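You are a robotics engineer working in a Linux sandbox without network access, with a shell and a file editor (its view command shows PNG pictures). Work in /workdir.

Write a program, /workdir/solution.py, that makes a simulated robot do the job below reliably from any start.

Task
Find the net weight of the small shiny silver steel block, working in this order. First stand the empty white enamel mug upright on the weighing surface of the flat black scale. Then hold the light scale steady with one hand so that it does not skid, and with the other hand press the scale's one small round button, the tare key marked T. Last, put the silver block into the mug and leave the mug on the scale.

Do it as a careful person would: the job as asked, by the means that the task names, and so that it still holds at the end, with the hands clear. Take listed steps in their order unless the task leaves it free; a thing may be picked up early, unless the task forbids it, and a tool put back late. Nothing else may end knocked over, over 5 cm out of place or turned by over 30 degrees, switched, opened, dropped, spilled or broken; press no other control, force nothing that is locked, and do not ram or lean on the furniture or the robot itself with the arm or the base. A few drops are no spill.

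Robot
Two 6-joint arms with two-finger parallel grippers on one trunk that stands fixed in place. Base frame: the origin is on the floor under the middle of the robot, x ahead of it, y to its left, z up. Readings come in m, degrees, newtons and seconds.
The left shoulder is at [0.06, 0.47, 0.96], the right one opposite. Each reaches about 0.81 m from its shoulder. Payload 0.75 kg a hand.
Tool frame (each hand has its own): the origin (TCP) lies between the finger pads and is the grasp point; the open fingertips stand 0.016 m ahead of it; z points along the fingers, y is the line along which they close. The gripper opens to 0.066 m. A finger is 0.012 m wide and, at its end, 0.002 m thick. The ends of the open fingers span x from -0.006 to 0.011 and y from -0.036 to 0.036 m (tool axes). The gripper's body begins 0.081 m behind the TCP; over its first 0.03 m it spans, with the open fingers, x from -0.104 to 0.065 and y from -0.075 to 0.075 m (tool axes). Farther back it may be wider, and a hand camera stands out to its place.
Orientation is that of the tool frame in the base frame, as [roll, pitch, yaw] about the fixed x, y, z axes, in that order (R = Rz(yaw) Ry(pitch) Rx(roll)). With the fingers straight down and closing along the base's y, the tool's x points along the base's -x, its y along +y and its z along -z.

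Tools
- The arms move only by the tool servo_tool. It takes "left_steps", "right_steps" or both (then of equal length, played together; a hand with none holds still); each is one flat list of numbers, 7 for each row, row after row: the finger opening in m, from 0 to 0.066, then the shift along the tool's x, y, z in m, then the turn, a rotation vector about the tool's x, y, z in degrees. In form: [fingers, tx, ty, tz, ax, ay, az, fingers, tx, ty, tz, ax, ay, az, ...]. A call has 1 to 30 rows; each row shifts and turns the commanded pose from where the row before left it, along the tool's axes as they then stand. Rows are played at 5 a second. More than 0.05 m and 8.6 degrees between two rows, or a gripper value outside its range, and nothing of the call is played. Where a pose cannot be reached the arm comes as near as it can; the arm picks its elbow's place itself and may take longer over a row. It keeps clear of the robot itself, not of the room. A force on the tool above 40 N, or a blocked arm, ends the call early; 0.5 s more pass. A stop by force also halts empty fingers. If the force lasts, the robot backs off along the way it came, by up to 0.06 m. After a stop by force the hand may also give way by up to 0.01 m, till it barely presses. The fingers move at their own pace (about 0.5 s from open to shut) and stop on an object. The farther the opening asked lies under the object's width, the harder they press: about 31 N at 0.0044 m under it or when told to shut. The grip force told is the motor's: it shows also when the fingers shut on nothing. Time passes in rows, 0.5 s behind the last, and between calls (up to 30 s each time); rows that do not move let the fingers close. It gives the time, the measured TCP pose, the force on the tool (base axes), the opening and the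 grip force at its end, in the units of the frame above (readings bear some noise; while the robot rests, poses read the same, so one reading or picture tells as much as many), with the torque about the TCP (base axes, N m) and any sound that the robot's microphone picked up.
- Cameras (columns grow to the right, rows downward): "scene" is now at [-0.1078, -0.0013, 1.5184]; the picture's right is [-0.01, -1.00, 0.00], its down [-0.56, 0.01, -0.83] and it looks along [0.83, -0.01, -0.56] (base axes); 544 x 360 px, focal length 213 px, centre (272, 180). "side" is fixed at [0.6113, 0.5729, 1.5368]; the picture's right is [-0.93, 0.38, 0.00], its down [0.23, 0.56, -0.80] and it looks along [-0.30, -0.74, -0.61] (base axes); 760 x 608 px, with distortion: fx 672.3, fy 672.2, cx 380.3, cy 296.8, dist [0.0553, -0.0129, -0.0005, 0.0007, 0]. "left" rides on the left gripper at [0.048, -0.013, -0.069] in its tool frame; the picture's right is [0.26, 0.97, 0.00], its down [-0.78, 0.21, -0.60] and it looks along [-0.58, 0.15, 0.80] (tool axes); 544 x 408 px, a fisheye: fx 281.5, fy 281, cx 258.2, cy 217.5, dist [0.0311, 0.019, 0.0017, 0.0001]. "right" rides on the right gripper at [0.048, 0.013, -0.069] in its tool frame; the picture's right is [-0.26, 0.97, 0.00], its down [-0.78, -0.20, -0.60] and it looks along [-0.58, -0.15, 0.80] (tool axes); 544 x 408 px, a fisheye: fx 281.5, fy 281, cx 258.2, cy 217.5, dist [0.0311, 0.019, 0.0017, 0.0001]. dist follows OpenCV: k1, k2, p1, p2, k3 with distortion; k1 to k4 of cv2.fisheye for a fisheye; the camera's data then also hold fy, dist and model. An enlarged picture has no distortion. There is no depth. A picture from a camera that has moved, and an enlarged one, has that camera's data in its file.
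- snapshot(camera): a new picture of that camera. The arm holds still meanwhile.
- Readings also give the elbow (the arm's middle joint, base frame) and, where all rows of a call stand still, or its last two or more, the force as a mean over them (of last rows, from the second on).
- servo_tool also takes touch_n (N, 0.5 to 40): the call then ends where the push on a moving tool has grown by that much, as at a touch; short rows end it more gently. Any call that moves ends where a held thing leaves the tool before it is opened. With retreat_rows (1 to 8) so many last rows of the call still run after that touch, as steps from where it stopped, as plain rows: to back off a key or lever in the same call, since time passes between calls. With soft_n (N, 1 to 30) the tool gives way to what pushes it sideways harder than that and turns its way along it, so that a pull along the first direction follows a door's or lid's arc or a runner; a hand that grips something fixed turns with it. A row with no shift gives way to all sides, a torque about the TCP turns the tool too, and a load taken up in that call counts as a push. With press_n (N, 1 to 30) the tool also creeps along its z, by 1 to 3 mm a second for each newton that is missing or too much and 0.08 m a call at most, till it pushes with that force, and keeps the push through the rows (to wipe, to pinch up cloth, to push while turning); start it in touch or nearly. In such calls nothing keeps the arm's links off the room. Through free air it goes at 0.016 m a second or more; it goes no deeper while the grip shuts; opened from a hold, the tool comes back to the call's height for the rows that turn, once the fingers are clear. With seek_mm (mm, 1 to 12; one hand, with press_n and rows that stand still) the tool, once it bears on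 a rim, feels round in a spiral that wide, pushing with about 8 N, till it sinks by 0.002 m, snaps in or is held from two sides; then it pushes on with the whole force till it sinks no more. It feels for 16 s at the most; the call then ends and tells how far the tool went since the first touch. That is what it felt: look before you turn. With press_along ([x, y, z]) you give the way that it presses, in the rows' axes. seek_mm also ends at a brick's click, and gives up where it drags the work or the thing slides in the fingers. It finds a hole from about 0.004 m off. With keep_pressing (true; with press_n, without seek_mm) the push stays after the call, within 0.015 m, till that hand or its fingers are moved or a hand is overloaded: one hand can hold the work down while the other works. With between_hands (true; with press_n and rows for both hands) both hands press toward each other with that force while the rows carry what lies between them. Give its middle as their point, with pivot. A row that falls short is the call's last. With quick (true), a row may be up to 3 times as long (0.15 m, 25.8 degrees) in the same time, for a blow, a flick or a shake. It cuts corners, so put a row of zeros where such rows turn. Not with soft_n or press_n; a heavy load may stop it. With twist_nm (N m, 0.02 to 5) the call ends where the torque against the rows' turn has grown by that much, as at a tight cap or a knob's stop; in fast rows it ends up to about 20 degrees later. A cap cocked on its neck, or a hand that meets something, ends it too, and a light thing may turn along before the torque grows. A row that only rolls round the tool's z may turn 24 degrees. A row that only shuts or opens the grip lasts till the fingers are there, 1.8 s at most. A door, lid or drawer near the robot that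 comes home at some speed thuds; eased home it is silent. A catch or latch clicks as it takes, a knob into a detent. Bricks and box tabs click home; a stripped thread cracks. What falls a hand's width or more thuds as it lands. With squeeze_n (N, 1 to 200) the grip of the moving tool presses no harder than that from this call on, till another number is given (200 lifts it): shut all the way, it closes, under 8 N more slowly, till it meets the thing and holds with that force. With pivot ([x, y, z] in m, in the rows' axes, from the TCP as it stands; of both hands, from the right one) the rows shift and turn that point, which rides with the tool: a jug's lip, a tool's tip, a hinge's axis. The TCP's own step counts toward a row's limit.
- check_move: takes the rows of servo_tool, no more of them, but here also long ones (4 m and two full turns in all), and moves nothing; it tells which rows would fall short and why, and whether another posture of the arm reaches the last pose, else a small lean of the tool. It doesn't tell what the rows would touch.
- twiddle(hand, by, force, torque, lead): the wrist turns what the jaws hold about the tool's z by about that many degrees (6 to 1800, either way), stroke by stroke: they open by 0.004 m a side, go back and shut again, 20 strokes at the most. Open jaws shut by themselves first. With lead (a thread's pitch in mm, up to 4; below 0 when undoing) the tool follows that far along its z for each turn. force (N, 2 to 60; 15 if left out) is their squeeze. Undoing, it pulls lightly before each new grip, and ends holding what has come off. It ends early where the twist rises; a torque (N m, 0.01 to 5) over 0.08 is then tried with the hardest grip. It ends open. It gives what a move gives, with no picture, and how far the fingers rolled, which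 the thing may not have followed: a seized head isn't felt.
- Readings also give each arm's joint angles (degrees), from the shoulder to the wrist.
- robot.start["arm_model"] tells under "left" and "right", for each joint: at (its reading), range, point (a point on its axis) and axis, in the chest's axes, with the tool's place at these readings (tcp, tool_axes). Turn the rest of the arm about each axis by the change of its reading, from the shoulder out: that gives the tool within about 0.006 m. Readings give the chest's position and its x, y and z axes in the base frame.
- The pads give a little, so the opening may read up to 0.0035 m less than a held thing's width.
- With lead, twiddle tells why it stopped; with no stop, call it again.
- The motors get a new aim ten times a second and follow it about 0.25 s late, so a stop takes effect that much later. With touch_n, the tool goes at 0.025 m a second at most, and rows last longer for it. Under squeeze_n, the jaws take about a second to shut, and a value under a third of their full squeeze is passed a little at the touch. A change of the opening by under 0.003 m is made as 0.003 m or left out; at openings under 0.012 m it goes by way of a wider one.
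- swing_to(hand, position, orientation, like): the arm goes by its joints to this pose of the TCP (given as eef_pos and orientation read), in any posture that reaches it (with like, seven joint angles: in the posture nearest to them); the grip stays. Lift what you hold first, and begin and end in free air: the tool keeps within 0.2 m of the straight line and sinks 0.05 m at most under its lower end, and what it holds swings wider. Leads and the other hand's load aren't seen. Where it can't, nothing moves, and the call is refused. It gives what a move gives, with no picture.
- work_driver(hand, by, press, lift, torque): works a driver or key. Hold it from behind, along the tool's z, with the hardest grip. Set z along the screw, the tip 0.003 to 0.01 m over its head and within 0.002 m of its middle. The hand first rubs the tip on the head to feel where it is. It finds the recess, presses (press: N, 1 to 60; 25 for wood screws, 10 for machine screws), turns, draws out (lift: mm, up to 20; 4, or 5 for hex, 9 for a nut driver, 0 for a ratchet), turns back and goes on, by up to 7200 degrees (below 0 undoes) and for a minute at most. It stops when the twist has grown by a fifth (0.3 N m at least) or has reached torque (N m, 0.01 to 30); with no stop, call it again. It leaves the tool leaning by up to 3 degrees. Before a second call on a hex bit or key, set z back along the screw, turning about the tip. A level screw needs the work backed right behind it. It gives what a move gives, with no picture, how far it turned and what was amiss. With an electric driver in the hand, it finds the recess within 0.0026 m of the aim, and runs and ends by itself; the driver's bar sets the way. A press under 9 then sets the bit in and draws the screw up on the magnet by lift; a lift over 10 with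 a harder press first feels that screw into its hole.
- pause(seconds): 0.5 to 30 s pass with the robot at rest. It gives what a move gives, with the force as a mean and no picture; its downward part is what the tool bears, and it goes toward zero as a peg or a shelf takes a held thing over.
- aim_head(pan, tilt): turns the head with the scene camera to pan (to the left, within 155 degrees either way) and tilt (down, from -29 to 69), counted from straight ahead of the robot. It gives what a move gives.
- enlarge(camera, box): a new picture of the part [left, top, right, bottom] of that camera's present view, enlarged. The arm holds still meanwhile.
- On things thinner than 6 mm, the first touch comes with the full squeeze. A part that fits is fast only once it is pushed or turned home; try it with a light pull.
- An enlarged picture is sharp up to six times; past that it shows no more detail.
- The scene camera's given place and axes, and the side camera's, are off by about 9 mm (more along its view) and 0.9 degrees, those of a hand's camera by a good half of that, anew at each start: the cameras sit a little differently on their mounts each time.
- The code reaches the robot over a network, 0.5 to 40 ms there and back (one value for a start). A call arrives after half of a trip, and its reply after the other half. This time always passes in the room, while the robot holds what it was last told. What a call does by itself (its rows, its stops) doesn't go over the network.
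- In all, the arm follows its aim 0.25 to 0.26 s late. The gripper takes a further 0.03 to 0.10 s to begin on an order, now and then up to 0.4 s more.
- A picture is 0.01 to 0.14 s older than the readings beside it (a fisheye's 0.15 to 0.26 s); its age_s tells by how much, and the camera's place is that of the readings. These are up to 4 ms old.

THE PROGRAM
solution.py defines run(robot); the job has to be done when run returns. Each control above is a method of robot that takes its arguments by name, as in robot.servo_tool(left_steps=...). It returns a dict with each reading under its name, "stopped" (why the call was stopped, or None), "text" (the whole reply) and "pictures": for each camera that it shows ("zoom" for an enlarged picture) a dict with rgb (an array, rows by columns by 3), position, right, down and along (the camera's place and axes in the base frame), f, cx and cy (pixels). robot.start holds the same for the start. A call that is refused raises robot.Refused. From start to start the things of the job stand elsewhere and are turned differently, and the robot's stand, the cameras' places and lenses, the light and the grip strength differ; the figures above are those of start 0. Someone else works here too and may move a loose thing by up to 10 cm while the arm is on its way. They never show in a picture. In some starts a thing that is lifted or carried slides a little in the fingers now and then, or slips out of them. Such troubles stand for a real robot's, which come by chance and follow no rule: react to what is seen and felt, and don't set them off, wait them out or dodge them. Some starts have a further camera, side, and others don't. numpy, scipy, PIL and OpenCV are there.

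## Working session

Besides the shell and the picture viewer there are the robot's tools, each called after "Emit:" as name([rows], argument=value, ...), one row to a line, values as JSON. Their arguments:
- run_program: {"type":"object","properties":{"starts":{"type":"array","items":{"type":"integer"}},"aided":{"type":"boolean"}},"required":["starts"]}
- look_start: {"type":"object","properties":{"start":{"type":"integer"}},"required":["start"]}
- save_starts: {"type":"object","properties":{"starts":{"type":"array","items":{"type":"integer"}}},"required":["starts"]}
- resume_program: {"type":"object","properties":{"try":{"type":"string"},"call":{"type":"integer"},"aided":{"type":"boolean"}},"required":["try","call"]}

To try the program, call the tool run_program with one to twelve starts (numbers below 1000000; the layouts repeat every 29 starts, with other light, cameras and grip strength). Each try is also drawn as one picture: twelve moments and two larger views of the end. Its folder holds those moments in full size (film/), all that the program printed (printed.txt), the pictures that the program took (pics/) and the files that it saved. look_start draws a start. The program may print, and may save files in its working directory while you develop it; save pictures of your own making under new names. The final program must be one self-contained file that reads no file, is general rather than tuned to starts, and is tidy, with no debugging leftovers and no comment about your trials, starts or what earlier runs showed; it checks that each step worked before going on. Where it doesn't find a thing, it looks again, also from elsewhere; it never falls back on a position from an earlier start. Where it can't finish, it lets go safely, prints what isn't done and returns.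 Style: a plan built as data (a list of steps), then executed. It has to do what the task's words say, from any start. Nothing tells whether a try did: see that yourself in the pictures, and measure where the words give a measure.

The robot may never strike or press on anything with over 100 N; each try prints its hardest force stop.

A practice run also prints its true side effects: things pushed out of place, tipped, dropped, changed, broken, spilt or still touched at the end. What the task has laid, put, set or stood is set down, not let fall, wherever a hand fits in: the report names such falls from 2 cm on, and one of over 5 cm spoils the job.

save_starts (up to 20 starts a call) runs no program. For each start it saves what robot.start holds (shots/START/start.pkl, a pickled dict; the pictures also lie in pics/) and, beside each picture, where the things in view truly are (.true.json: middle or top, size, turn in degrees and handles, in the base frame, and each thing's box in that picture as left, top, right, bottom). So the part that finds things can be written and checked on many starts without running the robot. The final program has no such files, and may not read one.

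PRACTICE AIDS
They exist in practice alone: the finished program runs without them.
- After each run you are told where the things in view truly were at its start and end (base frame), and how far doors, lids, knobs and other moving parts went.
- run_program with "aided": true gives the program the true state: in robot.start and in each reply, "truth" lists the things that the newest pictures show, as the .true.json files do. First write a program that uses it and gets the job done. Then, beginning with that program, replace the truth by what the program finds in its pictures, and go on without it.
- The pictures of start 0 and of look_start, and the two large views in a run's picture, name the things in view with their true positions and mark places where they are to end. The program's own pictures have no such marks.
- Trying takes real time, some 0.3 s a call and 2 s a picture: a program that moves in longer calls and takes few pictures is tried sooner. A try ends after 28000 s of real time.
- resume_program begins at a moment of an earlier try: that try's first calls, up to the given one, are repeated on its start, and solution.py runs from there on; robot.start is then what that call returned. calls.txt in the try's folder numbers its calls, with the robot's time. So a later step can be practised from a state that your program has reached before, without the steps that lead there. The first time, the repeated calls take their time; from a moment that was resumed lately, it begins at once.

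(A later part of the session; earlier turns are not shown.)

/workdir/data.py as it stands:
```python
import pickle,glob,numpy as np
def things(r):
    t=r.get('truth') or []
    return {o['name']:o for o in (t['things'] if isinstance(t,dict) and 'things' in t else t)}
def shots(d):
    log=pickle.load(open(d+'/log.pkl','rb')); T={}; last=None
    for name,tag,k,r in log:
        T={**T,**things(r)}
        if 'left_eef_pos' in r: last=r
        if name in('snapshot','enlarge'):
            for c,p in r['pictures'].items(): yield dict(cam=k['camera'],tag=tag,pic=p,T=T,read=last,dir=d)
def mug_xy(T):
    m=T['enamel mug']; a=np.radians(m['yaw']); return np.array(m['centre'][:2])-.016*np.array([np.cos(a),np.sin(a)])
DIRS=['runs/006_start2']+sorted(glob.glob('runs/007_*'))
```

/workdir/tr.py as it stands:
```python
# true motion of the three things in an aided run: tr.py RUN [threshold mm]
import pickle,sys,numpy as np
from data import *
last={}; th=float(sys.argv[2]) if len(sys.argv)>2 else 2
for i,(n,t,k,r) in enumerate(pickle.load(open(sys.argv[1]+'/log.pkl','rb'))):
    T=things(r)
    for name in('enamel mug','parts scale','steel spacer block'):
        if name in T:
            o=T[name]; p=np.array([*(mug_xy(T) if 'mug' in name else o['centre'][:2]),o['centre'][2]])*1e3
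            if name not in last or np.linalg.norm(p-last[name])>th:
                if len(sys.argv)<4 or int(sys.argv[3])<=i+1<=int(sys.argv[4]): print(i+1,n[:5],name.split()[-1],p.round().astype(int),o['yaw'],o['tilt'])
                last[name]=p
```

```bash
cd /workdir && cat src/p2_arm.py src/p3_bench.py | tail -c +29001
```

```text
it(grip, width, size, pitch):
    """The tool's place, from the middle of the rim, that brings a held block lowest into the mug at heading nil."""
    R = attitude(0.0, pitch)
    fingers = finger_points(width + RELEASE_PLAY, 50).reshape(-1, 3) @ R.T
    block = grip.inverse()(box_points(-size / [2, 2, 1], size * [0.5, 0.5, 0])) @ R.T
    way_out = backed_off(Pose(R=R), 1).p
    for rim in np.arange(block[:, 2].min() + MUG_DEPTH - 0.004, block[:, 2].mean(), -0.002):
        inside = np.vstack([fingers[fingers[:, 2] < rim], block])
        entering = inside + np.maximum(rim - inside[:, 2:], 0) * way_out / way_out[2]
        middle, radius = cv2.minEnclosingCircle(np.vstack([inside, entering])[:, :2].astype(np.float32))
        if radius < MUG_INNER - 0.0015:
            return -np.array([*middle, rim]), MUG_DEPTH - rim + block[:, 2].mean() - BLOCK_SIZES[0][2] / 2
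    return 0 * UP, np.inf


def plan_block_to_mug(bench, arm):
    """The grip on the block and the pose in the mug that leave it the least way to fall."""
    grips, pitches = usable_grips(bench, arm, "block"), np.arange(-32, 41, 8) * DEG
    if not len(grips.cost):
        return Move(np.inf, arm, *[None] * 4)
    fits = [lowest_fit(grip, width, bench.kinds["block"].size, pitch)
            for grip, width in zip(grips.poses, grips.widths) for pitch in pitches]
    grip, pitch, heading = combinations(np.arange(len(grips.cost)), pitches, HEADINGS)
    places, falls = (np.repeat(values, len(HEADINGS), axis=0) for values in zip(*fits))
    goals = Pose(bench.poses["mug"].p + (turn(UP * heading[:, None]) @ places[..., None])[..., 0], attitude(heading, pitch))
    cost = grips.cost[grip] + 6 * ramp(falls, 0.015, 0.052)
    cost, i = bench.without("block").cheapest(arm, goals, cost, 0.03, hover=MUG_HOVER, touched=["mug"])
    return Move(cost, arm, grips.poses[grip[i]], grips.widths[grip[i]], grips.opening, bench.poses["mug"].inverse() * goals[i])


def fingertip_poses(points, banks):
    """Poses with the lowest edge of the shut fingers at each of the points, and the cost of their lean."""
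    pitches = np.array([-30, -20, -10, 0, 10, 20, 30, 38, 45, 51, 56, 60]) * DEG
    point, heading, pitch, bank = combinations(np.arange(len(points)), HEADINGS, pitches, banks)
    R = attitude(heading, pitch, bank)
    edges = TIP + np.clip(pitch / (10 * DEG), -1, 1)[:, None] * [0.005, 0, 0]
    return anchored(R, edges, points[point]), 3 * ramp(angle_between(R[..., 2], -UP), 0, 62 * DEG), points[point]


def margin_holds():
    """Fingertips pressed on the margin beside the display, where nothing is weighed, grouped by their lean."""
    poses, cost, points = fingertip_poses(MARGIN_SPOTS, [0])
    sector = np.round(bearing(poses.R[..., 2]) / (45 * DEG)) % 8
    return [(poses[sector == k], (cost + ramp(apart(points, SCALE_MARGIN), 0, 0.017))[sector == k], False) for k in range(8)]


def corner_holds():
    """Pinches across each corner of the scale's plate; they are less firm, but do not weigh on it either."""
    skew, pitch = combinations(np.arange(-20, 21, 5) * DEG, np.arange(0, 57, 8) * DEG)
    cut = ray(45 * DEG - skew)
    d = (0.011 - 0.01 * np.sin(pitch)) / (np.cos(pitch) + 0.379 * np.sin(pitch))
    touch = np.column_stack([-0.0014 - 0.379 * d, 0 * d, TIP[2] - d])
    cost = 5 + 2 * (skew / (20 * DEG)) ** 2 + (pitch / (50 * DEG)) ** 2
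    return [(anchored(attitude(bearing(-signs * cut[:, [1, 0, 2]]), pitch), touch,
                      signs * (SCALE_SIZE / 2 - 0.001 - 0.0235 * cut) - 0.002 * UP), cost, True) for signs in CORNERS]


def plan_tare(bench, holder, presser):
    """The best way for one hand to hold the scale and for the other to get at the key."""
    scale = bench.poses["scale"]
    at_key = {"watch": scale(SCALE_KEY), "touched": ["scale"]}
    presses, press_cost, _ = fingertip_poses(SCALE_KEY[None], np.arange(-30, 31, 15) * DEG)
    alone = bench.cheapest(presser, scale * presses, press_cost, SLIM, **at_key).cost
    best = Tare(np.inf, holder, None, False, presser, None)
    for holds, cost, pinched in margin_holds() + corner_holds():
        opening = WIDE if pinched else SLIM
        if cost.min() + alone < best.cost:
            hold = bench.cheapest(holder, scale * holds, cost, opening, touched=["scale"])
            if hold.cost + alone < best.cost:
                other = np.vstack(holder.shape(scale * holds[hold.index], opening))
                press = bench.cheapest(presser, scale * presses, press_cost, SLIM, other=other, **at_key)
                if hold.cost + press.cost < best.cost:
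                    best = Tare(hold.cost + press.cost, holder, holds[hold.index], pinched, presser, presses[press.index])
    return best


def way_into_reach(bench, arm):
    """The way from the nearest place where the arm could hold or press the scale to the end of its reach."""
    places = bench.poses["scale"](np.vstack([SCALE_KEY, MARGIN_SPOTS, CORNERS * (SCALE_SIZE / 2 - 0.015)]))
    nearest = places[apart(places, arm.shoulder).argmin()]
    return apart(nearest, arm.shoulder) - LEANING_REACH, ray(bearing(arm.shoulder - nearest))


def plan_push(bench, arm, taker):
    """A short push on the middle of one of the scale's sides that brings it within the taker's reach."""
    scale, (lack, direction) = bench.poses["scale"], way_into_reach(bench, taker)
    rest, best = bench.without("scale"), Push(np.inf, None, None)
    for inward in ray(np.arange(4) * 90 * DEG):
        gain = direction @ scale.R @ inward
        if gain > 0.5:
            way = inward * np.clip(lack / gain + 0.015, 0.01, 0.04)
            outline = scale(SCALE.edges[0].points + way - 0.005 * UP)
            room = min(distance.min() for name, distance in rest.distances(outline).items())
            poses, cost, _ = fingertip_poses((-inward * (SCALE_SIZE / 2 + 0.022) - 0.012 * UP)[None], [0])
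            cost += 10 * (1 - gain) + 5 * ramp(room, 0.008, 0) + 5 * ramp(rest.clutter_gap(outline).min(), 0.01, -0.005)
            choice = bench.cheapest(arm, scale * poses, cost, 0.0)
            if choice.cost < best.cost:
                gap = bench.distances((scale * poses[choice.index])(finger_points(0.0, 40).reshape(-1, 3)))["scale"].min()
                best = Push(choice.cost, poses[choice.index], way + gap * inward)
    return best
```

```bash
cd /workdir && cat src/p1_vision.py
```

```text
"""Weighs a steel block in a mug: mug onto the scale, hold the scale and tare it, block into the mug.

The head camera finds the things roughly; the hand that is about to touch one measures it again with
its own camera. Hand poses are chosen by search against a model of the arms and of the bench.
Lengths are in metres and angles in radians, in the base frame unless said otherwise.
"""
from collections import Counter, namedtuple
from copy import copy
from itertools import dropwhile, product

import cv2
import numpy as np
from scipy.ndimage import distance_transform_edt, gaussian_filter1d, map_coordinates
from scipy.spatial import cKDTree
from scipy.spatial.transform import Rotation

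UP = np.array([0.0, 0.0, 1.0])
DEG = np.pi / 180
CORNERS = np.array([[1, 1, 0], [-1, 1, 0], [-1, -1, 0], [1, -1, 0]])
BENCH_Z = 0.90
WORK_MIDDLE = np.array([0.48, 0.05, BENCH_Z])
WORK_SPAN = (0.26, 0.42)

# A thing's own frame lies in the middle of its top; the mug's x points along its handle.
SCALE_SIZE = np.array([0.17, 0.22, 0.018])
SCALE_PAN = np.array([0.0, 0.018, 0.0])
SCALE_KEY = np.array([0.055, -0.086, 0.003])
SCALE_MARGIN = np.array([-0.056, -0.084, 0.0])
SCALE_DISPLAY = np.array([0.0, -0.086, 0.0003])
MUG_OUTER, MUG_INNER, MUG_HEIGHT, MUG_DEPTH = 0.043, 0.039, 0.08, 0.0765
BLOCK_SIZES = ((0.04, 0.03, 0.015), (0.04, 0.015, 0.03), (0.03, 0.015, 0.04))


class Setback(Exception):
    """A step did not go as intended and has to be tried anew."""


# ---------------------------------------------------------------------------------------- geometry

def turn(vector):
    return Rotation.from_rotvec(vector).as_matrix()


def turn_of(matrix):
    return Rotation.from_matrix(matrix).as_rotvec()


def unit(v):
    return v / (np.linalg.norm(v, axis=-1, keepdims=True) + 1e-12)


def ray(angle):
    return np.stack([np.cos(angle), np.sin(angle), np.zeros_like(angle)], axis=-1)


def bearing(v):
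    return np.arctan2(v[..., 1], v[..., 0])


def angle_between(a, b):
    return np.arccos(np.clip((a * b).sum(axis=-1), -1, 1))


def apart(a, b):
    """The distance between points as seen from above."""
    return np.linalg.norm((a - b)[..., :2], axis=-1)


class Pose:
    """A place and three axes, or a stack of them."""

    def __init__(self, p=(0, 0, 0), R=np.eye(3)):
        self.p, self.R = np.array(p, float), np.array(R, float)

    def __call__(self, points):
        moved = np.asarray(points) @ np.swapaxes(self.R, -1, -2)
        return moved + (self.p[:, None] if self.p.ndim == 2 and moved.ndim == 3 else self.p)

    def __mul__(self, other):
        return Pose(self(other.p), self.R @ other.R)

    def __getitem__(self, index):
        return Pose(self.p[index], self.R[index])

    def inverse(self):
        return Pose(-self.R.T @ self.p, self.R.T)

    def shifted(self, by):
        return Pose(self.p + by, self.R)

    def nudged(self, x):
        return Pose(self.p + x[:3], turn(x[3:]) @ self.R)

    @property
    def yaw(self):
        return bearing(self.R[..., 0])


def level(p, yaw):
    return Pose(p, turn(UP * yaw))


def anchored(R, anchor, target):
    """The pose with axes R whose own point anchor lies at target."""
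    return Pose(target - (R @ np.asarray(anchor)[..., None])[..., 0], R)


def combinations(*axes):
    """Every combination of the axes' values, as one flat array for each axis."""
    return [grid.ravel() for grid in np.meshgrid(*axes, indexing="ij")]


def lattice(*axes):
    return np.stack(np.meshgrid(*axes, indexing="ij"), axis=-1)


def box_points(low, high, counts=(2, 2, 2)):
    return lattice(*map(np.linspace, np.broadcast_to(low, 3), high, counts)).reshape(-1, 3)


def box_distance(local, middle, half):
    q = np.abs(local - middle) - half
    return np.linalg.norm(np.maximum(q, 0), axis=-1) + np.minimum(q.max(axis=-1), 0)


# ------------------------------------------------------------------------------------------ vision

# An outline of a model: a step (sign 1: higher outside, -1: higher inside) or a ridge (sign 0) of at
# least the given contrast in one of a view's maps.
Edge = namedtuple("Edge", "channel sign contrast points outward along")
# A kind of thing is sought at these yaws and in these steps; that share of its visible outline has to fit, and it
# may stand askew by about that tilt.
Kind = namedtuple("Kind", "size edges yaws step share tilt")
Fit = namedtuple("Fit", "pose share count covariance")


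def rounded_box(length, width, radius, step, middle=(0, 0, 0)):
    """Points on a level rounded rectangle, with their outward and running directions."""
    points, outward = [], []
    corners = CORNERS * [length / 2 - radius, width / 2 - radius, 0]
    for i, corner in enumerate(corners):
        side = corners[(i + 1) % 4] - corner
        on_arc, on_side = int(radius * np.pi / 2 / step), int(np.linalg.norm(side) / step)
        places = [(i + (k + 0.5) / on_arc, 0) for k in range(on_arc)]
        places += [(i + 1, (k + 1) / (on_side + 1)) for k in range(on_side)]
        for quarters, part in places:
            outward.append(ray(quarters * np.pi / 2))
            points.append(corner + part * side + radius * outward[-1])
    return np.array(points) + middle, np.array(outward), np.cross(UP, outward)


def block_kind(size, channel, sign):
    outline = Edge(channel, sign, 0.03, *rounded_box(size[0] - 0.0006, size[1] - 0.0006, 0, 0.003))
    return Kind(np.array(size), [outline], np.arange(0, 180, 10) * DEG, 0.0015, 0.65, 0.002)


SCALE = Kind(SCALE_SIZE,
             [Edge("warm", 1, 0.03, *rounded_box(0.168, 0.218, 0.02, 0.004, (0, 0, -0.0015))),
              Edge("light", -1, 0.03, *rounded_box(0.0602, 0.0242, 0, 0.003, SCALE_DISPLAY))],
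             np.arange(0, 180, 4) * DEG, 0.004, 0.6, 0.002)
MUG = Kind(np.array([2 * MUG_OUTER, 2 * MUG_OUTER, MUG_HEIGHT]),
           [Edge("blue", 0, 0.016, *rounded_box(0.086, 0.086, MUG_OUTER, 0.003))], np.zeros(1), 0.002, 0.82, 0.03)
BLOCKS_ON_BENCH = [block_kind(size, "dull", 1) for size in BLOCK_SIZES]
BLOCKS_ON_SCALE = [block_kind(size, "light", -1) for size in BLOCK_SIZES]


def camera_of(picture):
    return Pose(picture["position"], np.column_stack([picture[axis] for axis in ("right", "down", "along")]))


class View:
    """A picture as maps that bring out the things: tops that mirror the ceiling are less warm than wood."""

    def __init__(self, picture, camera):
        self.lens, self.camera = picture, camera
        rgb = cv2.GaussianBlur(picture["rgb"].astype(np.float32), (0, 0), 0.8) + 8
        red, green, blue = np.moveaxis(rgb, -1, 0)
        warm, light = np.log(red / blue), rgb.mean(axis=2) / 255
        self.maps = {"warm": warm, "light": light, "dull": warm - 0.2 * light, "red": np.log(red / green),
                     "blue": np.log(2 * blue / (red + green)), "clear": np.ones_like(red)}

    def copy(self):
        twin = copy(self)
        twin.maps = {**self.maps, "clear": self.maps["clear"].copy()}
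        return twin

    def project(self, points):
        x, y, z = np.moveaxis((np.asarray(points) - self.camera.p) @ self.camera.R, -1, 0)
        lens = self.lens
        if lens.get("model") == "fisheye":
            r = np.hypot(x, y) + 1e-12
            angle = np.arctan2(r, z)
            gain = angle * np.polyval([*lens["dist"][3::-1], 1.0], angle ** 2) / r
        else:
            gain = 1 / np.maximum(z, 1e-3)
        return np.stack([lens["cx"] + lens["f"] * x * gain, lens["cy"] + lens.get("fy", lens["f"]) * y * gain], axis=-1)

    def sample(self, channel, pixels):
        """A map's values at a two-dimensional array of pixels; NaN where the view is hidden."""
        u, v = np.moveaxis(np.clip(pixels - 0.5, -1e4, 1e4).astype(np.float32), -1, 0)
        values, clear = (cv2.remap(self.maps[name], u, v, cv2.INTER_LINEAR) for name in (channel, "clear"))
        return np.where(clear > 0.99, values, np.nan)

    def at(self, channel, points):
        return self.sample(channel, self.project(points))

    def hide(self, points):
        """Leaves out the part of the picture that the hull of these points covers."""
        hull = cv2.convexHull(np.clip(self.project(points), -1e4, 1e4).astype(np.int32))
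        cv2.fillConvexPoly(self.maps["clear"], hull, 0)
        cv2.polylines(self.maps["clear"], [hull], True, 0, 5)


def agreement(edge, inner, on, outer):
    """How well samples across an edge agree with it, from 0 to 1; hidden ones count a little."""
    contrast = edge.sign * (outer - inner) if edge.sign else on - (inner + outer) / 2
    return np.nan_to_num(np.clip(contrast / (4 * edge.contrast), 0, 1), nan=0.25)


def likely_poses(view, kind, middle, span, yaws, allowed=None):
    """The level poses at allowed places around middle at which the kind's outline matches the picture best."""
    edge, step = kind.edges[0], kind.step
    pad = int(np.linalg.norm(edge.points, axis=1).max() / step) + 4
    rows, columns = (int(s / step) for s in span)
    ground = middle + step * lattice(np.arange(-rows - pad, rows + pad + 1),
                                     np.arange(-columns - pad, columns + pad + 1), [0])[:, :, 0]
    plan = view.at(edge.channel, ground + UP * edge.points[0, 2])

    def window(offset):
        i, j = np.round(offset[:2] / step).astype(int) + pad
        return plan[i:i + 2 * rows + 1, j:j + 2 * columns + 1]

    every = slice(None, None, len(edge.points) // 50 + 1)
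    scores = np.array([
        sum(agreement(edge, *(window(point + k * step * out) for k in (-2, 0, 2)))
            for point, out in zip(edge.points[every] @ R.T, edge.outward[every] @ R.T))
        for R in (turn(UP * yaw) for yaw in yaws)])
    places = ground[pad:-pad, pad:-pad]
    if allowed:
        scores *= allowed(places)
    for _ in range(3):
        k, i, j = np.unravel_index(scores.argmax(), scores.shape)
        if scores[k, i, j] > 0:
            yield level(places[i, j], yaws[k])
        scores[:, max(i - 6, 0):i + 7, max(j - 6, 0):j + 7] = 0


def trace(view, edge, pose, reach):
    """Seeks the edge up to reach pixels to either side of where the pose puts it."""
    pixels = view.project(pose(edge.points))
    run = unit(view.project(pose(edge.points + 1e-4 * edge.along)) - pixels)
    normal = run[:, ::-1] * [1, -1]
    out = view.project(pose(edge.points + 1e-4 * edge.outward)) - pixels
    normal *= np.sign((out * normal).sum(axis=1))[:, None]
    steps = np.arange(-reach - 3, reach + 3.1, 0.5)
    across = pixels[:, None] + steps[:, None] * normal[:, None]
    profile = np.mean([view.sample(edge.channel, across + k * run[:, None]) for k in (-1.5, 0, 1.5)], axis=0)
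    if edge.sign:
        response = 2 * edge.sign * gaussian_filter1d(profile, 1.5, axis=1, order=1, truncate=3)
    else:
        response = gaussian_filter1d(profile, 3, axis=1, truncate=2) - gaussian_filter1d(profile, 8, axis=1, truncate=1.5)
    visible = np.isfinite(response[:, len(steps) // 2])
    response = np.nan_to_num(response)
    rated = response * (np.abs(steps) <= reach) / (1 + (steps / reach) ** 2)
    best = np.clip(rated.argmax(axis=1), 1, len(steps) - 2)
    a, b, c = (response[np.arange(len(pixels)), best + k] for k in (-1, 0, 1))
    offset = steps[best] + 0.25 * np.clip((c - a) / np.maximum(2 * b - a - c, 1e-9), -1, 1)
    return pixels + offset[:, None] * normal, normal, visible & (b > edge.contrast), visible


def fit(view, edges, pose, spread, reaches=(12, 8, 5, 3, 3)):
    """Moves a model onto its edges in the picture; spread tells how unsure its six freedoms are."""
    x, spread = np.zeros(6), np.array(spread, float)
    points = np.vstack([edge.points for edge in edges])
    for reach in reaches:
        target, normal, found, visible = map(np.concatenate, zip(*(trace(view, e, pose.nudged(x), reach) for e in edges)))

        def miss(x):
            return ((view.project(pose.nudged(x)(points)) - target) * normal).sum(axis=1)

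        for _ in range(4):
            r = miss(x)
            J = np.column_stack([(miss(x + 1e-5 * d) - r) / 1e-5 for d in np.eye(6)])
            weight = found / (1 + (r / (0.3 * reach)) ** 2) ** 2
            H = J.T @ (J * weight[:, None]) + np.diag(spread ** -2)
            x -= np.linalg.solve(H, J.T @ (weight * r) + x / spread ** 2)
    count = (found & (np.abs(miss(x)) < 1.5)).sum()
    return Fit(pose.nudged(x), count / max(visible.sum(), 1), count, np.linalg.inv(H))


def best_fit(view, kind, poses, spread):
    """The best fit from these poses, with or without the kind's inner edge, if enough shows to fix its place."""
    fits = []
    for pose, last in product(poses, range(len(kind.edges))):
        pixels = np.ptp(view.project(pose(np.eye(3) * (2 * kind.step + 0.1 * spread[3]))), axis=0).max()
        found = fit(view, kind.edges[:last + 1], pose, spread, np.geomspace(np.clip(pixels, 4, 24), 3, 5).round())
        doubt = np.sqrt(np.trace(found.covariance[:2, :2]))
        if found.share > kind.share and found.count >= 20 and doubt < 0.003 + 0.015 * kind.size.max():
            fits.append(found)
    return max(fits, key=lambda f: f.share * f.count, default=None)


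def locate(view, kind, middle, span, rise=0.002, lean=0.0, allowed=None):
    """Seeks a thing, turned any way, whose top lies around middle; rise and lean are the doubts about the camera."""
    poses, tilt = likely_poses(view, kind, middle, span, kind.yaws, allowed), kind.tilt + lean
    return best_fit(view, kind, poses, [0.02, 0.02, rise, tilt, tilt, 0.1])


def relocate(view, kind, known, rise, lean):
    """Seeks a thing near its known pose."""
    yaws, tilt = known.yaw + kind.yaws[:3] - kind.yaws[:3].mean(), kind.tilt + lean
    poses = [known, *likely_poses(view, kind, known.p, (0.035, 0.035), yaws)]
    return best_fit(view, kind, poses, [0.02, 0.02, rise, tilt, tilt, 0.02 + tilt])


def display_evidence(view, scale):
    """How much the picture speaks for the bright display lying where this pose of the scale puts it."""
    edge = SCALE.edges[1]
    face = np.nan_to_num(view.at("light", scale(edge.points - 0.003 * edge.outward)[None]), nan=0.3)
    found = fit(view, [edge], scale, [0.002, 0.002, 1e-4, 1e-3, 1e-3, 0.01], (6, 3))
    return (found.count / len(edge.points)) ** 2 + 0.2 * np.percentile(face, 30)


FONT = """
.+###+. .+##+.. .+###+. .+###+. ...+#+. +####+. .+###+. +#####+ .+###+. .+###+. ....... .+#++#+
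+##+##+ +###+.. +#++##+ +#++##+ ..+###. +#+++.. +##++#+ .+++##+ +#+.+#+ +#++##+ ....... +#+.+#+
+#+.+#+ ++##+.. ++..+#+ ++..+#+ ..####. +#+.... +#+..+. ....#+. +#+.+#+ +#..+#+ ....... +#..+#+
+#+.+#+ ..+#+.. ...+##. ..++#+. .+#+##. +####+. +#+##+. ...+#+. .+###+. +#+.+#+ ....... +#..+#+
+#+.+#+ ..+#+.. ..+##+. ..+##+. +#++##. +#++##+ +##+##+ ..+#+.. .####+. +#####+ .+++++. +#+.+#+
+#+.+#+ ..+#+.. .+##+.. ...+##+ ##++##+ ....+#+ +#+..#+ ..+#+.. +#..+#+ .++++#+ .+###+. .##+##+
+#+.+#+ ..+#+.. +##.... ++..+#+ +#####+ ++..+#+ +#+.+#+ ..##... +#..+#+ .+..+#+ ....... ..+++#+
.#####. ++###++ +##++++ +##+##+ ...+##. +##+##. +##+##+ .+#+... +##+##+ +##+##. ....... .++.+#.
.++#+.. +#####+ +#####+ .+###+. ....++. .+##+.. .+###+. .+#+... .+###+. .+##+.. ....... .+###+.
"""
GLYPHS = dict(zip("0123456789-g", np.array([[".+#".index(dot) for dot in word] for word in FONT.split()]).reshape(9, 12, 7).swapaxes(0, 1)))


def standardised(cells):
    flat = cells.reshape(len(cells), -1)
    return unit(flat - flat.mean(axis=1, keepdims=True))


def read_display(view, scale):
    """The grams on the display, by the centred line of glyphs that fits it best; None if none fits well."""
    frame = fit(view, SCALE.edges[1:], scale, [0.003, 0.003, 0.001, 0.005, 0.005, 0.02], (8, 5, 3))
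    rows, columns = lattice(np.linspace(0.34, -0.34, 18), np.linspace(-0.465, 0.465, 14)).T.swapaxes(1, 2)
    shifts = box_points([-0.001, -0.001, 0], [0.001, 0.001, 0], (5, 5, 1))[:, None, None]
    lines = []
    for form in ("0 g", "00 g", "000 g", "0000 g", "-0 g", "-00 g", "-000 g"):
        widths = np.array([{"0": 0.556, "-": 0.333, " ": 0.278, "g": 0.611}[sign] for sign in form])
        size, text, matches = min(0.0216, 0.0518 / widths.sum()), "", []
        for sign, width, middle in zip(form, widths, np.cumsum(widths) - widths / 2 - widths.sum() / 2):
            if sign != " ":
                cell = size * np.dstack([middle + width * columns, rows + (-0.085 if sign == "g" else 0.097), 0 * rows])
                ink = -view.at("light", frame.pose(SCALE_DISPLAY + cell + shifts).reshape(len(shifts), -1, 3))
                names = "0123456789" if sign == "0" else sign
                match = standardised(ink.reshape(-1, 9, 2, 7, 2).mean(axis=(2, 4))) @ standardised(np.array([GLYPHS[n] for n in names])).T
                match = np.nan_to_num(match).max(axis=0)
                text += names[match.argmax()]
                matches.append(match.max())
        lines.append((min(matches), text))
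    match, text = max(lines)
    return int(text[:-1]) if match > 0.65 else None


def mark_bench(view):
    """Adds two maps to a view from above: the bare top and the bulky things on it. What was hidden counts as bare."""
    maps = view.maps
    ground = WORK_MIDDLE + lattice(np.arange(-0.12, 0.15, 0.01), np.arange(-0.35, 0.35, 0.01), [0])[:, :, 0]
    warm, red, light = (np.nanmedian(view.at(name, ground)) for name in ("warm", "red", "light"))
    wood = (maps["warm"] > 0.55 * warm) & (np.abs(maps["red"] - red / warm * maps["warm"]) < 0.12)
    wood &= maps["light"] > 0.4 * light
    outline = max(cv2.findContours(wood.astype(np.uint8), cv2.RETR_EXTERNAL, cv2.CHAIN_APPROX_SIMPLE)[0], key=cv2.contourArea)
    top = cv2.erode(cv2.fillConvexPoly(np.zeros(wood.shape, np.uint8), cv2.convexHull(outline), 1), np.ones((7, 7)))
    bare = wood | ((top > 0) & (maps["clear"] == 0))
    foreign = cv2.morphologyEx(top * ~bare, cv2.MORPH_OPEN, np.ones((5, 5)))
    _, labels, stats, _ = cv2.connectedComponentsWithStats(foreign)
    block_area = cv2.contourArea(cv2.convexHull(view.project(WORK_MIDDLE + box_points(0, [0.06, 0.06, 0.02])).astype(np.float32)))
    maps["bare"], maps["clear"] = bare.astype(np.float32), np.ones_like(maps["clear"])
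    maps["bulky"] = (foreign * (stats[labels, cv2.CC_STAT_AREA] > block_area)).astype(np.float32)


def with_handle(view, rim, known):
    """The mug's pose, turned to where the handle shows whiter than both its sides; in doubt, as it is known."""
    bearings = np.arange(0, 360, 3) * DEG
    arch = np.column_stack([[0.052, 0.058, 0.064, 0.069, 0.072], np.zeros(5), [-0.012, -0.012, -0.015, -0.021, -0.028]])

    def whiteness(aside):
        points = [level(rim, b)(arch + [0, aside, 0]) for b in bearings]
        return view.at("light", points) - view.at("warm", points)

    contrast = np.minimum(*(whiteness(0.003 * side) - whiteness(0.011 * side) for side in (1, -1)))
    score = gaussian_filter1d(np.nan_to_num(np.clip(contrast, -0.05, 0.25)).mean(axis=1), 1, mode="wrap")
    if known:
        score += 0.09 * np.exp(4 * (np.cos(bearings - known.yaw) - 1))
    return level(rim, bearings[score.argmax()])


def finger_edge(opening):
    """The silhouette of both fingers' ends for the hand's own camera, in the tool frame."""
    lines = []
    for s in (1, -1):
        front, back = [0.0085, s * (opening / 2 + 0.0014), 0.016], [-0.0014, s * opening / 2, 0.016]
        for start, along, outward, lengths in (
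                (front, [0.198, s * 0.445, -1], [0, s, 0.4], np.linspace(0.002, 0.04, 20)),
                (back, [-0.379, s * 0.108, -1], [-1, -s, 0.3], np.linspace(0.002, 0.04, 20)),
                (back, [1, 0, 0], [0, 0, 1], np.linspace(0.002, 0.008, 5))):
            lines += [(start + d * np.array(along), outward, along) for d in lengths]
    return Edge("light", 1, 0.04, *np.swapaxes(lines, 0, 1))


def fit_mount(picture, mount, opening):
    """The camera's true place in the tool frame, from where it sees the fingers."""
    view, edge = View(picture, mount), finger_edge(opening)
    shifts = lattice(*[np.arange(-0.018, 0.0181, 0.0015)] * 3).reshape(-1, 1, 3)
    inner, outer = (view.at("light", (edge.points + k * edge.outward)[::2] + shifts) for k in (-0.001, 0.001))
    best = shifts[agreement(edge, inner, None, outer).sum(axis=1).argmax(), 0]
    found = fit(view, [edge], Pose(best), [0.003] * 3 + [0.006] * 3, (8, 6, 4, 3))
    return found._replace(pose=found.pose.inverse() * mount)
```

```bash
cd /workdir && ./nv runs/028_start191 100 260 | cut -c1-220; python3 tr.py runs/028_start191 | tail -40
```

```text
100 98.1 nudge r miss [1.8 1.3 2.3] sag [0.4 2.7 2.1] rot [ 0.8 0. -0.3] F [10.5, 14.8, 13.5] w 0.0063
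101 99.1 nudge r miss [-0.5 -3.1 2.7] sag [ 0.7 0.6 -18.4] rot [ 0.4 -0. -0.6] F [14.8, 17.8, 6.1] w 0.0063
102 100.1 nudge r miss [-0.7 -2.6 3.5] sag [ 1.2 -3.7 -6.1] rot [-0. 0.1 0.2] F [-15.7, -20.9, -3.9] w 0.0063
103 101.0 nudge r miss [-0.3 -0.8 2.9] sag [ 1. -4.6 -3.2] rot [ 0.3 0.3 -0.3] F [-14.8, -19.7, 1.2] w 0.0063
104 103.2 grip r (0.0303,) w 0.0303 0.0 sag [ 1.3 -4.8 -3. ]
105 104.9 nudge r miss [-2.6 3.1 -4.6] sag [ 2.6 1.3 -36.4] rot [-0.6 0.4 0.4] F [-1.9, -3.8, -9.8] w 0.0303
110 114.0 nudge l miss [-0.4 0.8 -7.2] sag [ 1.1 4.2 -3.9] rot [ 0.5 0.6 -0.2] F [3.8, -2.0, 7.1] w 0.066
110 114.0 travel l[t20 r2 s0.558] [ 495.3 131.7 1051.7] sag [ 1.1 4.2 -3.9] rot [ 0.5 0.6 -0.2]
113 115.0 locate scale 1.00 155/180 sd 0.3
113 115.0 lean l seen [-0.3 0.4 1.8] sd [0.2 0.5 0.1] offs [ 0.2 -0.6 -0.9 -0.6 -3.3]
113 115.0 MEASURE l scale ok scale [ 2.8 -0.6 0.6] -1.1 mug [-2.3 -0.3 0.6] 7.4 block [ 2.9 -1.8 1.7] -1.8
115 118.1 nudge l miss [-0. -0.7 0.8] sag [ 4.6 -3.2 -24.2] rot [-0.4 -0.2 0.2] F [17.6, -17.1, 10.3] w 0.066
115 118.1 travel l[t30 r-6 s0.549] [ 453.7 74.7 1089.1] sag [ 4.6 -3.2 -24.2] rot [-0.4 -0.2 0.2]
118 119.1 locate scale 0.91 127/180 sd 0.4
118 119.1 lean l seen [-0.6 0.3 -0.1] sd [0.4 0.4 0.2] offs [ 0.2 -0.7 -1. -0.6 -3.3]
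119 119.1 locate mug 1.00 88/88 sd 0.3
119 119.1 MEASURE l mug ok scale [ 4.7 -2.3 0.8] -1.0 mug [ 1.7 -1.8 -0.6] 7.4 block [ 4.8 -3.5 1.9] -1.8
119 119.1 plan Move 1.4 goal t29 grip t29
121 122.2 nudge l miss [ 0.4 -1.3 4. ] sag [-0.5 -2.3 -1.5] rot [-0.2 -0. 0.1] F [1.8, -3.7, 6.4] w 0.066
121 122.2 travel l[t29 r-26 s0.554] [ 494.6 73.9 1034.5] sag [-0.5 -2.3 -1.5] rot [-0.2 -0. 0.1]
124 123.2 locate scale 0.94 118/180 sd 1.0
124 123.2 lean l seen [ 0.6 -0. -0.2] sd [0.3 0.6 0.3] offs [ 0.2 -0.6 -1. -0.6 -3.2]
125 123.2 locate mug 1.00 69/88 sd 0.2
125 123.2 MEASURE l mug ok scale [ 3.7 -1.5 0.3] -0.9 mug [ 0.3 -1.3 -1.4] 5.0 block [ 3.9 -2.7 1.4] -1.8
126 124.9 grip l (0.044,) w 0.0441 0.1 sag [-0. -1.6 -3.3]
127 126.0 nudge l miss [-1.8 0.7 -2. ] sag [-2.3 -1.2 -3. ] rot [ 0.5 0.1 -0. ] F [2.3, -3.5, 7.0] w 0.0441
128 127.2 nudge l miss [ 0.6 0.5 -1.2] sag [-1.6 -0.7 -4.3] rot [ 0.1 0.1 -0.1] F [-0.1, -1.0, 4.0] w 0.0441
129 128.1 nudge l miss [-0.2 0.4 -0.2] sag [-1.8 -0.3 -3.7] rot [-0.1 0. -0.2] F [2.7, -3.7, 7.0] w 0.0441
130 129.0 nudge l miss [1.7 0.6 0.4] sag [-0.3 0.3 -3.3] rot [-0. -0.4 0.3] F [2.1, -4.1, 6.4] w 0.0441
131 130.0 nudge l miss [-1.3 0.2 -2.4] sag [ 0.1 -0.6 -4.7] rot [ 0.2 0.4 -0.1] F [-2.0, 3.0, 1.2] w 0.0441
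132 130.9 nudge l miss [-0.9 0.9 -1.2] sag [-1. 0.6 -6.1] rot [ 0.3 0.1 -0.2] F [4.2, -4.7, 6.4] w 0.0441
133 131.8 nudge l miss [-0.3 1.5 -0.7] sag [ -2.5 3.2 -10.3] rot [0.2 0. 0.3] F [-12.1, 12.3, -2.3] w 0.0441
134 132.8 nudge l miss [-0.3 -0.5 -0.2] sag [ -2.4 3.1 -10.4] rot [-0.2 -0.1 -0. ] F [-10.4, 10.0, -0.7] w 0.0441
135 134.1 grip l (0,) w 0.0039 32.4 sag [-1.5 2. -8.6]
136 135.2 nudge l miss [-0.2 -0.5 -6.4] sag [ 0.9 -0.6 -31.8] rot [ 0.3 0.3 -0.5] F [-4.9, 5.4, -9.1] w 0.0039
137 136.4 nudge l miss [ 0.4 -0.3 -7.2] sag [ 1.9 -2.5 -31.1] rot [ 0.7 0.6 -0.2] F [20.7, -19.1, 3.6] w 0.0039
139 136.4 locate scale 0.97 112/180 sd 0.7
139 136.4 READ place scale head 0.97 112 off 2
140 136.4 locate scale 0.97 112/180 sd 0.7
141 137.8 nudge l miss [-0.7 0.9 -0.8] sag [ 1.8 0. -31.8] rot [ 0.1 0.3 -0.1] F [20.3, -18.9, 2.6] w 0.0039
142 138.8 nudge l miss [-0.1 0.6 -2. ] sag [-0.3 2.5 -6.6] rot [ 0.1 -0.2 -0.1] F [3.4, -1.0, 4.7] w 0.0039
143 139.7 nudge l miss [-0.9 0.2 -0.5] sag [-1.4 2.6 -9.2] rot [-0.1 0. 0.3] F [-16.1, 15.5, -5.6] w 0.0039
144 141.0 grip l (0.0279,) w 0.0279 0.0 sag [-1.3 2.2 -9.6]
145 142.8 nudge l miss [ 0.8 -0.6 -7.6] sag [ 2.7 -0.4 -32.5] rot [ 0.3 0.5 -0.1] F [0.1, 0.2, -8.4] w 0.0279
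150 147.2 locate scale 0.85 153/180 sd 1.5
151 147.2 locate mug 0.89 78/88 sd 2.4
152 147.2 locate block 1.00 44/44 sd 1.8
152 147.2 SURVEY scale [13.3 -4.3 0. ] -0.3 mug [14.4 -5.2 0.4] 5.0 block [12.3 -5.1 1.2] -2.0 end 11.4
154 153.1 nudge r miss [ 1.9 2.4 -4.1] sag [ 5.7 1.8 -26.9] rot [-0.4 0.4 -0.1] F [17.2, 19.9, 5.1] w 0.066
154 153.1 travel r[t39 r15 s0.539] [ 471.4 -2.3 1018. ] sag [ 5.7 1.8 -26.9] rot [-0.4 0.4 -0.1]
157 154.1 locate scale 0.98 40/180 sd 1.1
157 154.1 MEASURE r scale ok scale [-1.1 3.5 -0.9] 0.1 mug [ 0. 2.5 -0.5] 5.0 block [-2.1 2.7 0.2] -2.0
158 156.1 nudge r miss [-2.3 2.4 4.1] sag [ 4. 3.7 -34.6] rot [ 0.4 -0.3 0.1] F [-0.7, -2.4, -10.0] w 0.066
163 165.3 nudge l miss [-0.2 -1.7 -5.8] sag [ 0.6 1.2 -2. ] rot [ 0.6 0.7 -0.3] F [3.0, -1.5, 6.5] w 0.0657
163 165.3 travel l[t20 r2 s0.559] [ 494.8 132.1 1055.2] sag [ 0.6 1.2 -2. ] rot [ 0.6 0.7 -0.3]
166 166.3 locate scale 1.00 139/180 sd 0.3
166 166.3 lean l seen [-0.5 0. 1.2] sd [0.4 0.3 0.1] offs [ 0.2 -0.6 -1. -0.7 -3.3]
166 166.3 MEASURE l scale ok scale [ 3. -0.9 0.3] -1.0 mug [ 4.1 -1.8 0.6] 5.0 block [ 2. -1.7 1.4] -2.0
166 166.3 plan Tare 6.5 right True
167 168.6 nudge l miss [-0. -1. 0.6] sag [ 0.9 -0.4 -8.3] rot [-0.1 -0.2 -0.1] F [-20.9, 17.3, -14.7] w 0.0657
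172 177.5 nudge r miss [ 0.6 1.9 -1.2] sag [ 1. 2.4 -21.4] rot [-0.1 -0. 0.1] F [13.1, 16.9, 5.1] w 0.066
172 177.5 travel r[t31 r-3 s0.529] [ 424.8 -27.3 1037.6] sag [ 1. 2.4 -21.4] rot [-0.1 -0. 0.1]
175 178.5 locate scale 1.00 68/180 sd 0.9
175 178.5 MEASURE r scale ok scale [ 0.2 2.5 -3.5] 0.1 mug [ 1.3 1.5 -3.1] 5.0 block [-0.9 1.7 -2.3] -2.0
176 178.5 locate mug 1.00 88/88 sd 0.8
176 178.5 READ place mug hand 1.00 88 off 1
177 178.5 locate mug 1.00 88/88 sd 0.8
179 178.5 locate mug 1.00 88/88 sd 2.3
179 178.5 READ place mug head 1.00 88 off 1
180 178.5 locate mug 1.00 88/88 sd 2.3
181 180.3 nudge r miss [-1.1 0.5 3.2] sag [-1.9 0.9 -2.3] rot [-0.3 -0.3 -0. ] F [0.9, 4.0, 7.4] w 0.066
184 181.3 locate scale 1.00 46/180 sd 1.4
184 181.3 MEASURE r scale ok scale [-0.4 1.9 -3.1] -0.0 mug [ 0.8 1. -2.7] 5.0 block [-1.4 1.1 -1.9] -2.0
186 181.3 locate mug 1.00 88/88 sd 2.4
186 181.3 READ place mug head 1.00 88 off 1
187 181.3 locate mug 1.00 88/88 sd 2.4
188 183.4 nudge r miss [ 1.6 -1. 1. ] sag [-0.7 -0.3 -2.2] rot [ 0.3 0.1 -0.1] F [1.9, 4.2, 6.5] w 0.066
189 184.5 nudge r miss [ 0.2 -0.9 -0.7] sag [ 0.4 -1.9 -2.8] rot [-0.1 -0.1 -0.1] F [4.4, 4.5, 6.0] w 0.066
190 185.5 nudge r miss [-0.6 -0.7 -1.4] sag [-2.3 -5. -9.2] rot [-0.2 -0. -0.1] F [-9.3, -13.8, 0.2] w 0.066
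191 186.4 nudge r miss [-1.2 1. -1.6] sag [ -3.5 -4.1 -10.9] rot [0.1 0.1 0.3] F [-14.1, -14.9, 0.0] w 0.066
192 187.3 nudge r miss [0.7 0.5 1.4] sag [-2.9 -3.3 -9.4] rot [-0.1 -0.2 -0.1] F [-14.5, -18.6, -2.8] w 0.066
195 193.1 nudge l miss [ 1.8 -1.8 -6.1] sag [ 7.3 1.4 -26.8] rot [ 0.5 0.9 -0.1] F [23.1, -11.8, 6.2] w 0.0657
195 193.1 travel l[t35 r71 s0.546] [ 576.5 171.6 1051.5] sag [ 7.3 1.4 -26.8] rot [ 0.5 0.9 -0.1]
198 194.1 locate scale 1.00 152/180 sd 0.6
198 194.1 lean l seen [-0. 0.9 0.6] sd [0.3 0.4 0.2] offs [ 0.2 -0.4 -1. -0.8 -3.5]
198 194.1 MEASURE l scale ok scale [ 2.4 0.4 -1.5] -0.8 mug [ 3.5 -0.6 -1.1] 5.0 block [ 1.4 -0.5 -0.4] -2.0
199 194.1 locate mug None
199 194.1 READ place mug hand None
200 194.1 locate mug None
202 194.1 locate mug 1.00 56/88 sd 2.5
202 194.1 READ place mug head 1.00 56 off 0
203 194.1 locate mug 1.00 56/88 sd 2.5
204 195.9 nudge l miss [-1.7 -0.5 -4.1] sag [ 1.4 2.9 -4.1] rot [ 0. 0.1 -0.2] F [3.0, -1.5, 7.4] w 0.0657
207 196.9 locate scale 1.00 145/180 sd 0.5
207 196.9 lean l seen [-0. 0.9 -0.3] sd [0.2 0.3 0.2] offs [ 0.1 -0.4 -1. -0.7 -3.6]
207 196.9 MEASURE l scale ok scale [ 0.5 1. -0.6] -0.8 mug [ 1.6 0.1 -0.2] 5.0 block [-0.5 0.2 0.5] -2.0
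209 196.9 locate mug 1.00 57/88 sd 2.5
209 196.9 READ place mug head 1.00 57 off 0
210 196.9 locate mug 1.00 57/88 sd 2.5
211 198.8 grip l (0,) w 0.0 24.8 sag [ 1.1 2.6 -6.1]
212 200.2 nudge l miss [-0.9 0.3 0.5] sag [-2.1 4.2 -9.8] rot [ 0.2 -0.1 -0.2] F [-12.9, 7.8, -0.3] w 0.0
213 201.3 nudge l miss [-0.5 -1.1 -0.3] sag [ -2.7 3.2 -10.1] rot [ 0.2 0. -0.2] F [-16.7, 10.1, -1.0] w 0.0
214 202.2 nudge l miss [-0.2 -0.9 -1.4] sag [-1.9 -0.7 -6.8] rot [-0. -0. -0.] F [-6.5, 3.4, 1.7] w 0.0
215 205.2 grip r (0, 2) w 0.0516 1.7 sag [ -2.6 -3. -18. ]
216 206.2 READ hold True w 0.0516 bear -18.1 scale [534. 82. 918.]
217 207.8 nudge l miss [ 0.8 0.4 -0.6] sag [-0.9 -0.4 -6.8] rot [-0. -0.1 0.1] F [3.1, -2.9, 6.8] w 0.0
218 209.0 nudge l miss [ 0.2 0.2 -0.1] sag [-0.8 -0.2 -5.9] rot [-0. -0.1 0.1] F [4.5, -2.3, 6.1] w 0.0
219 210.1 nudge l miss [0.1 0.2 0.7] sag [-0.9 0. -5. ] rot [ 0. 0.1 -0. ] F [4.1, -2.7, 7.1] w 0.0
220 211.2 !! servo_tool None : click
220 211.2 nudge l miss [0.2 0.1 0.6] sag [-0.8 0.1 -4.3] rot [-0.1 -0.3 0. ] F [10.9, -4.9, 8.7] w 0.0
220 211.2 READ press l True miss [ 1. 0.2 -2.1] bear -4.3 F [10.9, -4.9, 8.7] scale [534. 83. 918.]
221 212.9 nudge l miss [-0.6 1.1 -6.5] sag [ -2.5 1.4 -34.1] rot [ 0.5 0.6 -0.2] F [-2.5, 1.4, -8.0] w 0.0
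222 213.9 READ hold True w 0.0426 bear -18.5 scale [536. 85. 918.]
223 215.6 grip r (0.066,) w 0.0657 0.0 sag [ -3. -3.8 -18.6]
224 217.4 nudge l miss [-1.6 0.2 -1.1] sag [ -2. -1.3 -34.3] rot [0. 0.1 0.1] F [0.5, -0.4, -7.2] w 0.0
228 224.5 nudge r miss [-2.1 0.8 -8.1] sag [ -2.9 -0.4 -33.4] rot [-0.4 0.8 -0.1] F [-2.6, -1.5, -9.2] w 0.0657
233 229.7 locate scale 0.83 150/180 sd 1.4
234 229.7 locate mug 0.94 83/88 sd 2.4
235 229.7 locate block 1.00 44/44 sd 1.8
235 229.7 SURVEY scale [ 8.8 -3.4 0. ] -0.1 mug [ 8.1 -4.9 0.3] 5.0 block [ 8.1 -4.5 1.1] -1.4 end 14.3
238 234.9 nudge l miss [ 1. -1.3 -1.1] sag [ -3.7 2.7 -10.3] rot [ 0. -0.3 -0.3] F [-17.9, 10.7, -7.5] w 0.066
238 234.9 travel l[t30 r11 s0.553] [ 546.8 180. 1080.9] sag [ -3.7 2.7 -10.3] rot [ 0. -0.3 -0.3]
241 235.9 locate scale 0.99 126/180 sd 0.7
241 235.9 lean l seen [0.8 0.2 1.2] sd [0.4 0.3 0.4] offs [ 0.1 -0.3 -0.9 -0.7 -3.7]
241 235.9 MEASURE l scale ok scale [ 3.1 0.9 -1.7] -1.0 mug [ 2.4 -0.6 -1.5] 5.0 block [ 2.4 -0.2 -0.6] -1.4
241 235.9 READ weigh -23 scale [536. 85. 918.]
241 235.9 SETBACK the display shows -23 g
242 237.9 nudge l miss [ 2.9 -2.4 -1.6] sag [ 5.8 -5.4 -31.4] rot [-0.1 -0.5 -0.4] F [-1.2, -0.5, -9.3] w 0.066
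247 242.1 locate scale 0.84 151/180 sd 1.4
248 242.1 locate mug 0.93 82/88 sd 2.4
249 242.1 locate block 1.00 44/44 sd 1.8
249 242.1 SURVEY scale [ 8.8 -3.4 0. ] -0.0 mug [ 7.8 -4.9 0.4] 5.0 block [ 8.2 -4.5 1.1] -1.1 end 15.4
251 248.0 nudge r miss [ 1.2 2. -6. ] sag [ 5.1 0.4 -29.5] rot [-0.3 0.3 0.2] F [17.9, 21.1, 3.6] w 0.0657
251 248.0 travel r[t39 r15 s0.541] [ 469.9 1.6 1018. ] sag [ 5.1 0.4 -29.5] rot [-0.3 0.3 0.2]
254 249.0 locate scale 1.00 42/180 sd 1.1
254 249.0 MEASURE r scale ok scale [-0.9 3.8 -1.1] -0.0 mug [-1.8 2.4 -0.7] 5.0 block [-1.4 2.7 0.1] -1.1
255 251.0 nudge r miss [-2.3 0.9 -1.4] sag [ 4.1 0.7 -34.2] rot [-0. 0.4 0.3] F [-1.1, -3.9, -10.4] w 0.0657
260 260.4 nudge l miss [-0.3 -0.7 -6.8] sag [ 2.1 -1.4 -24.4] rot [ 0.5 0.5 -0. ] F [22.3, -14.5, 8.4] w 0.066
260 260.4 travel l[t20 r3 s0.560] [ 498. 135.4 1055. ] sag [ 2.1 -1.4 -24.4] rot [ 0.5 0.5 -0. ]
1 swing scale [533  82 909] 99.0 0
1 swing block [388 -66 907] 157.0 0
32 servo mug [ 407 -164  940] -69.0 1
33 servo mug [ 407 -166  975] -71.0 3
34 servo mug [ 435 -138  985] -70.0 2
35 servo mug [486 -81 981] -72.0 3
39 servo mug [486 -86 951] -72.0 3
40 servo mug [489 -84 948] -72.0 2
41 servo mug [490 -82 941] -72.0 2
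43 servo mug [491 -80 940] -71.0 1
89 servo mug [493 -77 940] -76.0 0
90 servo mug [494 -79 973] -75.0 1
91 servo mug [489 -41 982] -86.0 1
92 servo mug [484  37 986] -106.0 2
96 servo mug [480  33 969] -107.0 2
97 servo mug [481  34 964] -107.0 2
98 servo mug [482  35 959] -106.0 1
99 servo mug [484  39 959] -106.0 1
101 servo mug [484  34 958] -107.0 0
103 servo mug [484  36 958] -107.0 1
135 servo mug [490  35 958] -100.0 1
136 servo mug [487  37 981] -101.0 1
137 servo mug [509  70 980] -99.0 2
141 servo mug [506  72 968] -99.0 1
142 servo mug [508  71 959] -99.0 1
221 servo mug [510  73 958] -98.0 0
221 servo scale [536  85 909] 99.0 0
317 servo mug [512  74 958] -98.0 0
317 servo scale [538  87 909] 99.0 0
320 servo mug [514  76 958] -98.0 0
320 servo scale [540  90 909] 99.0 0
383 servo block [ 492   80 1039] -55.0 64
384 servo block [ 510   82 1045] -30.0 68
385 servo block [ 516   78 1051] -28.0 71
390 servo block [ 519   74 1027] -27.0 71
391 servo block [ 522   70 1000] -28.0 71
392 servo block [527  68 978] -29.0 70
393 servo block [531  68 973] -28.0 71
394 servo mug [515  78 958] -98.0 0
394 servo block [520  63 942] -76.0 90
```

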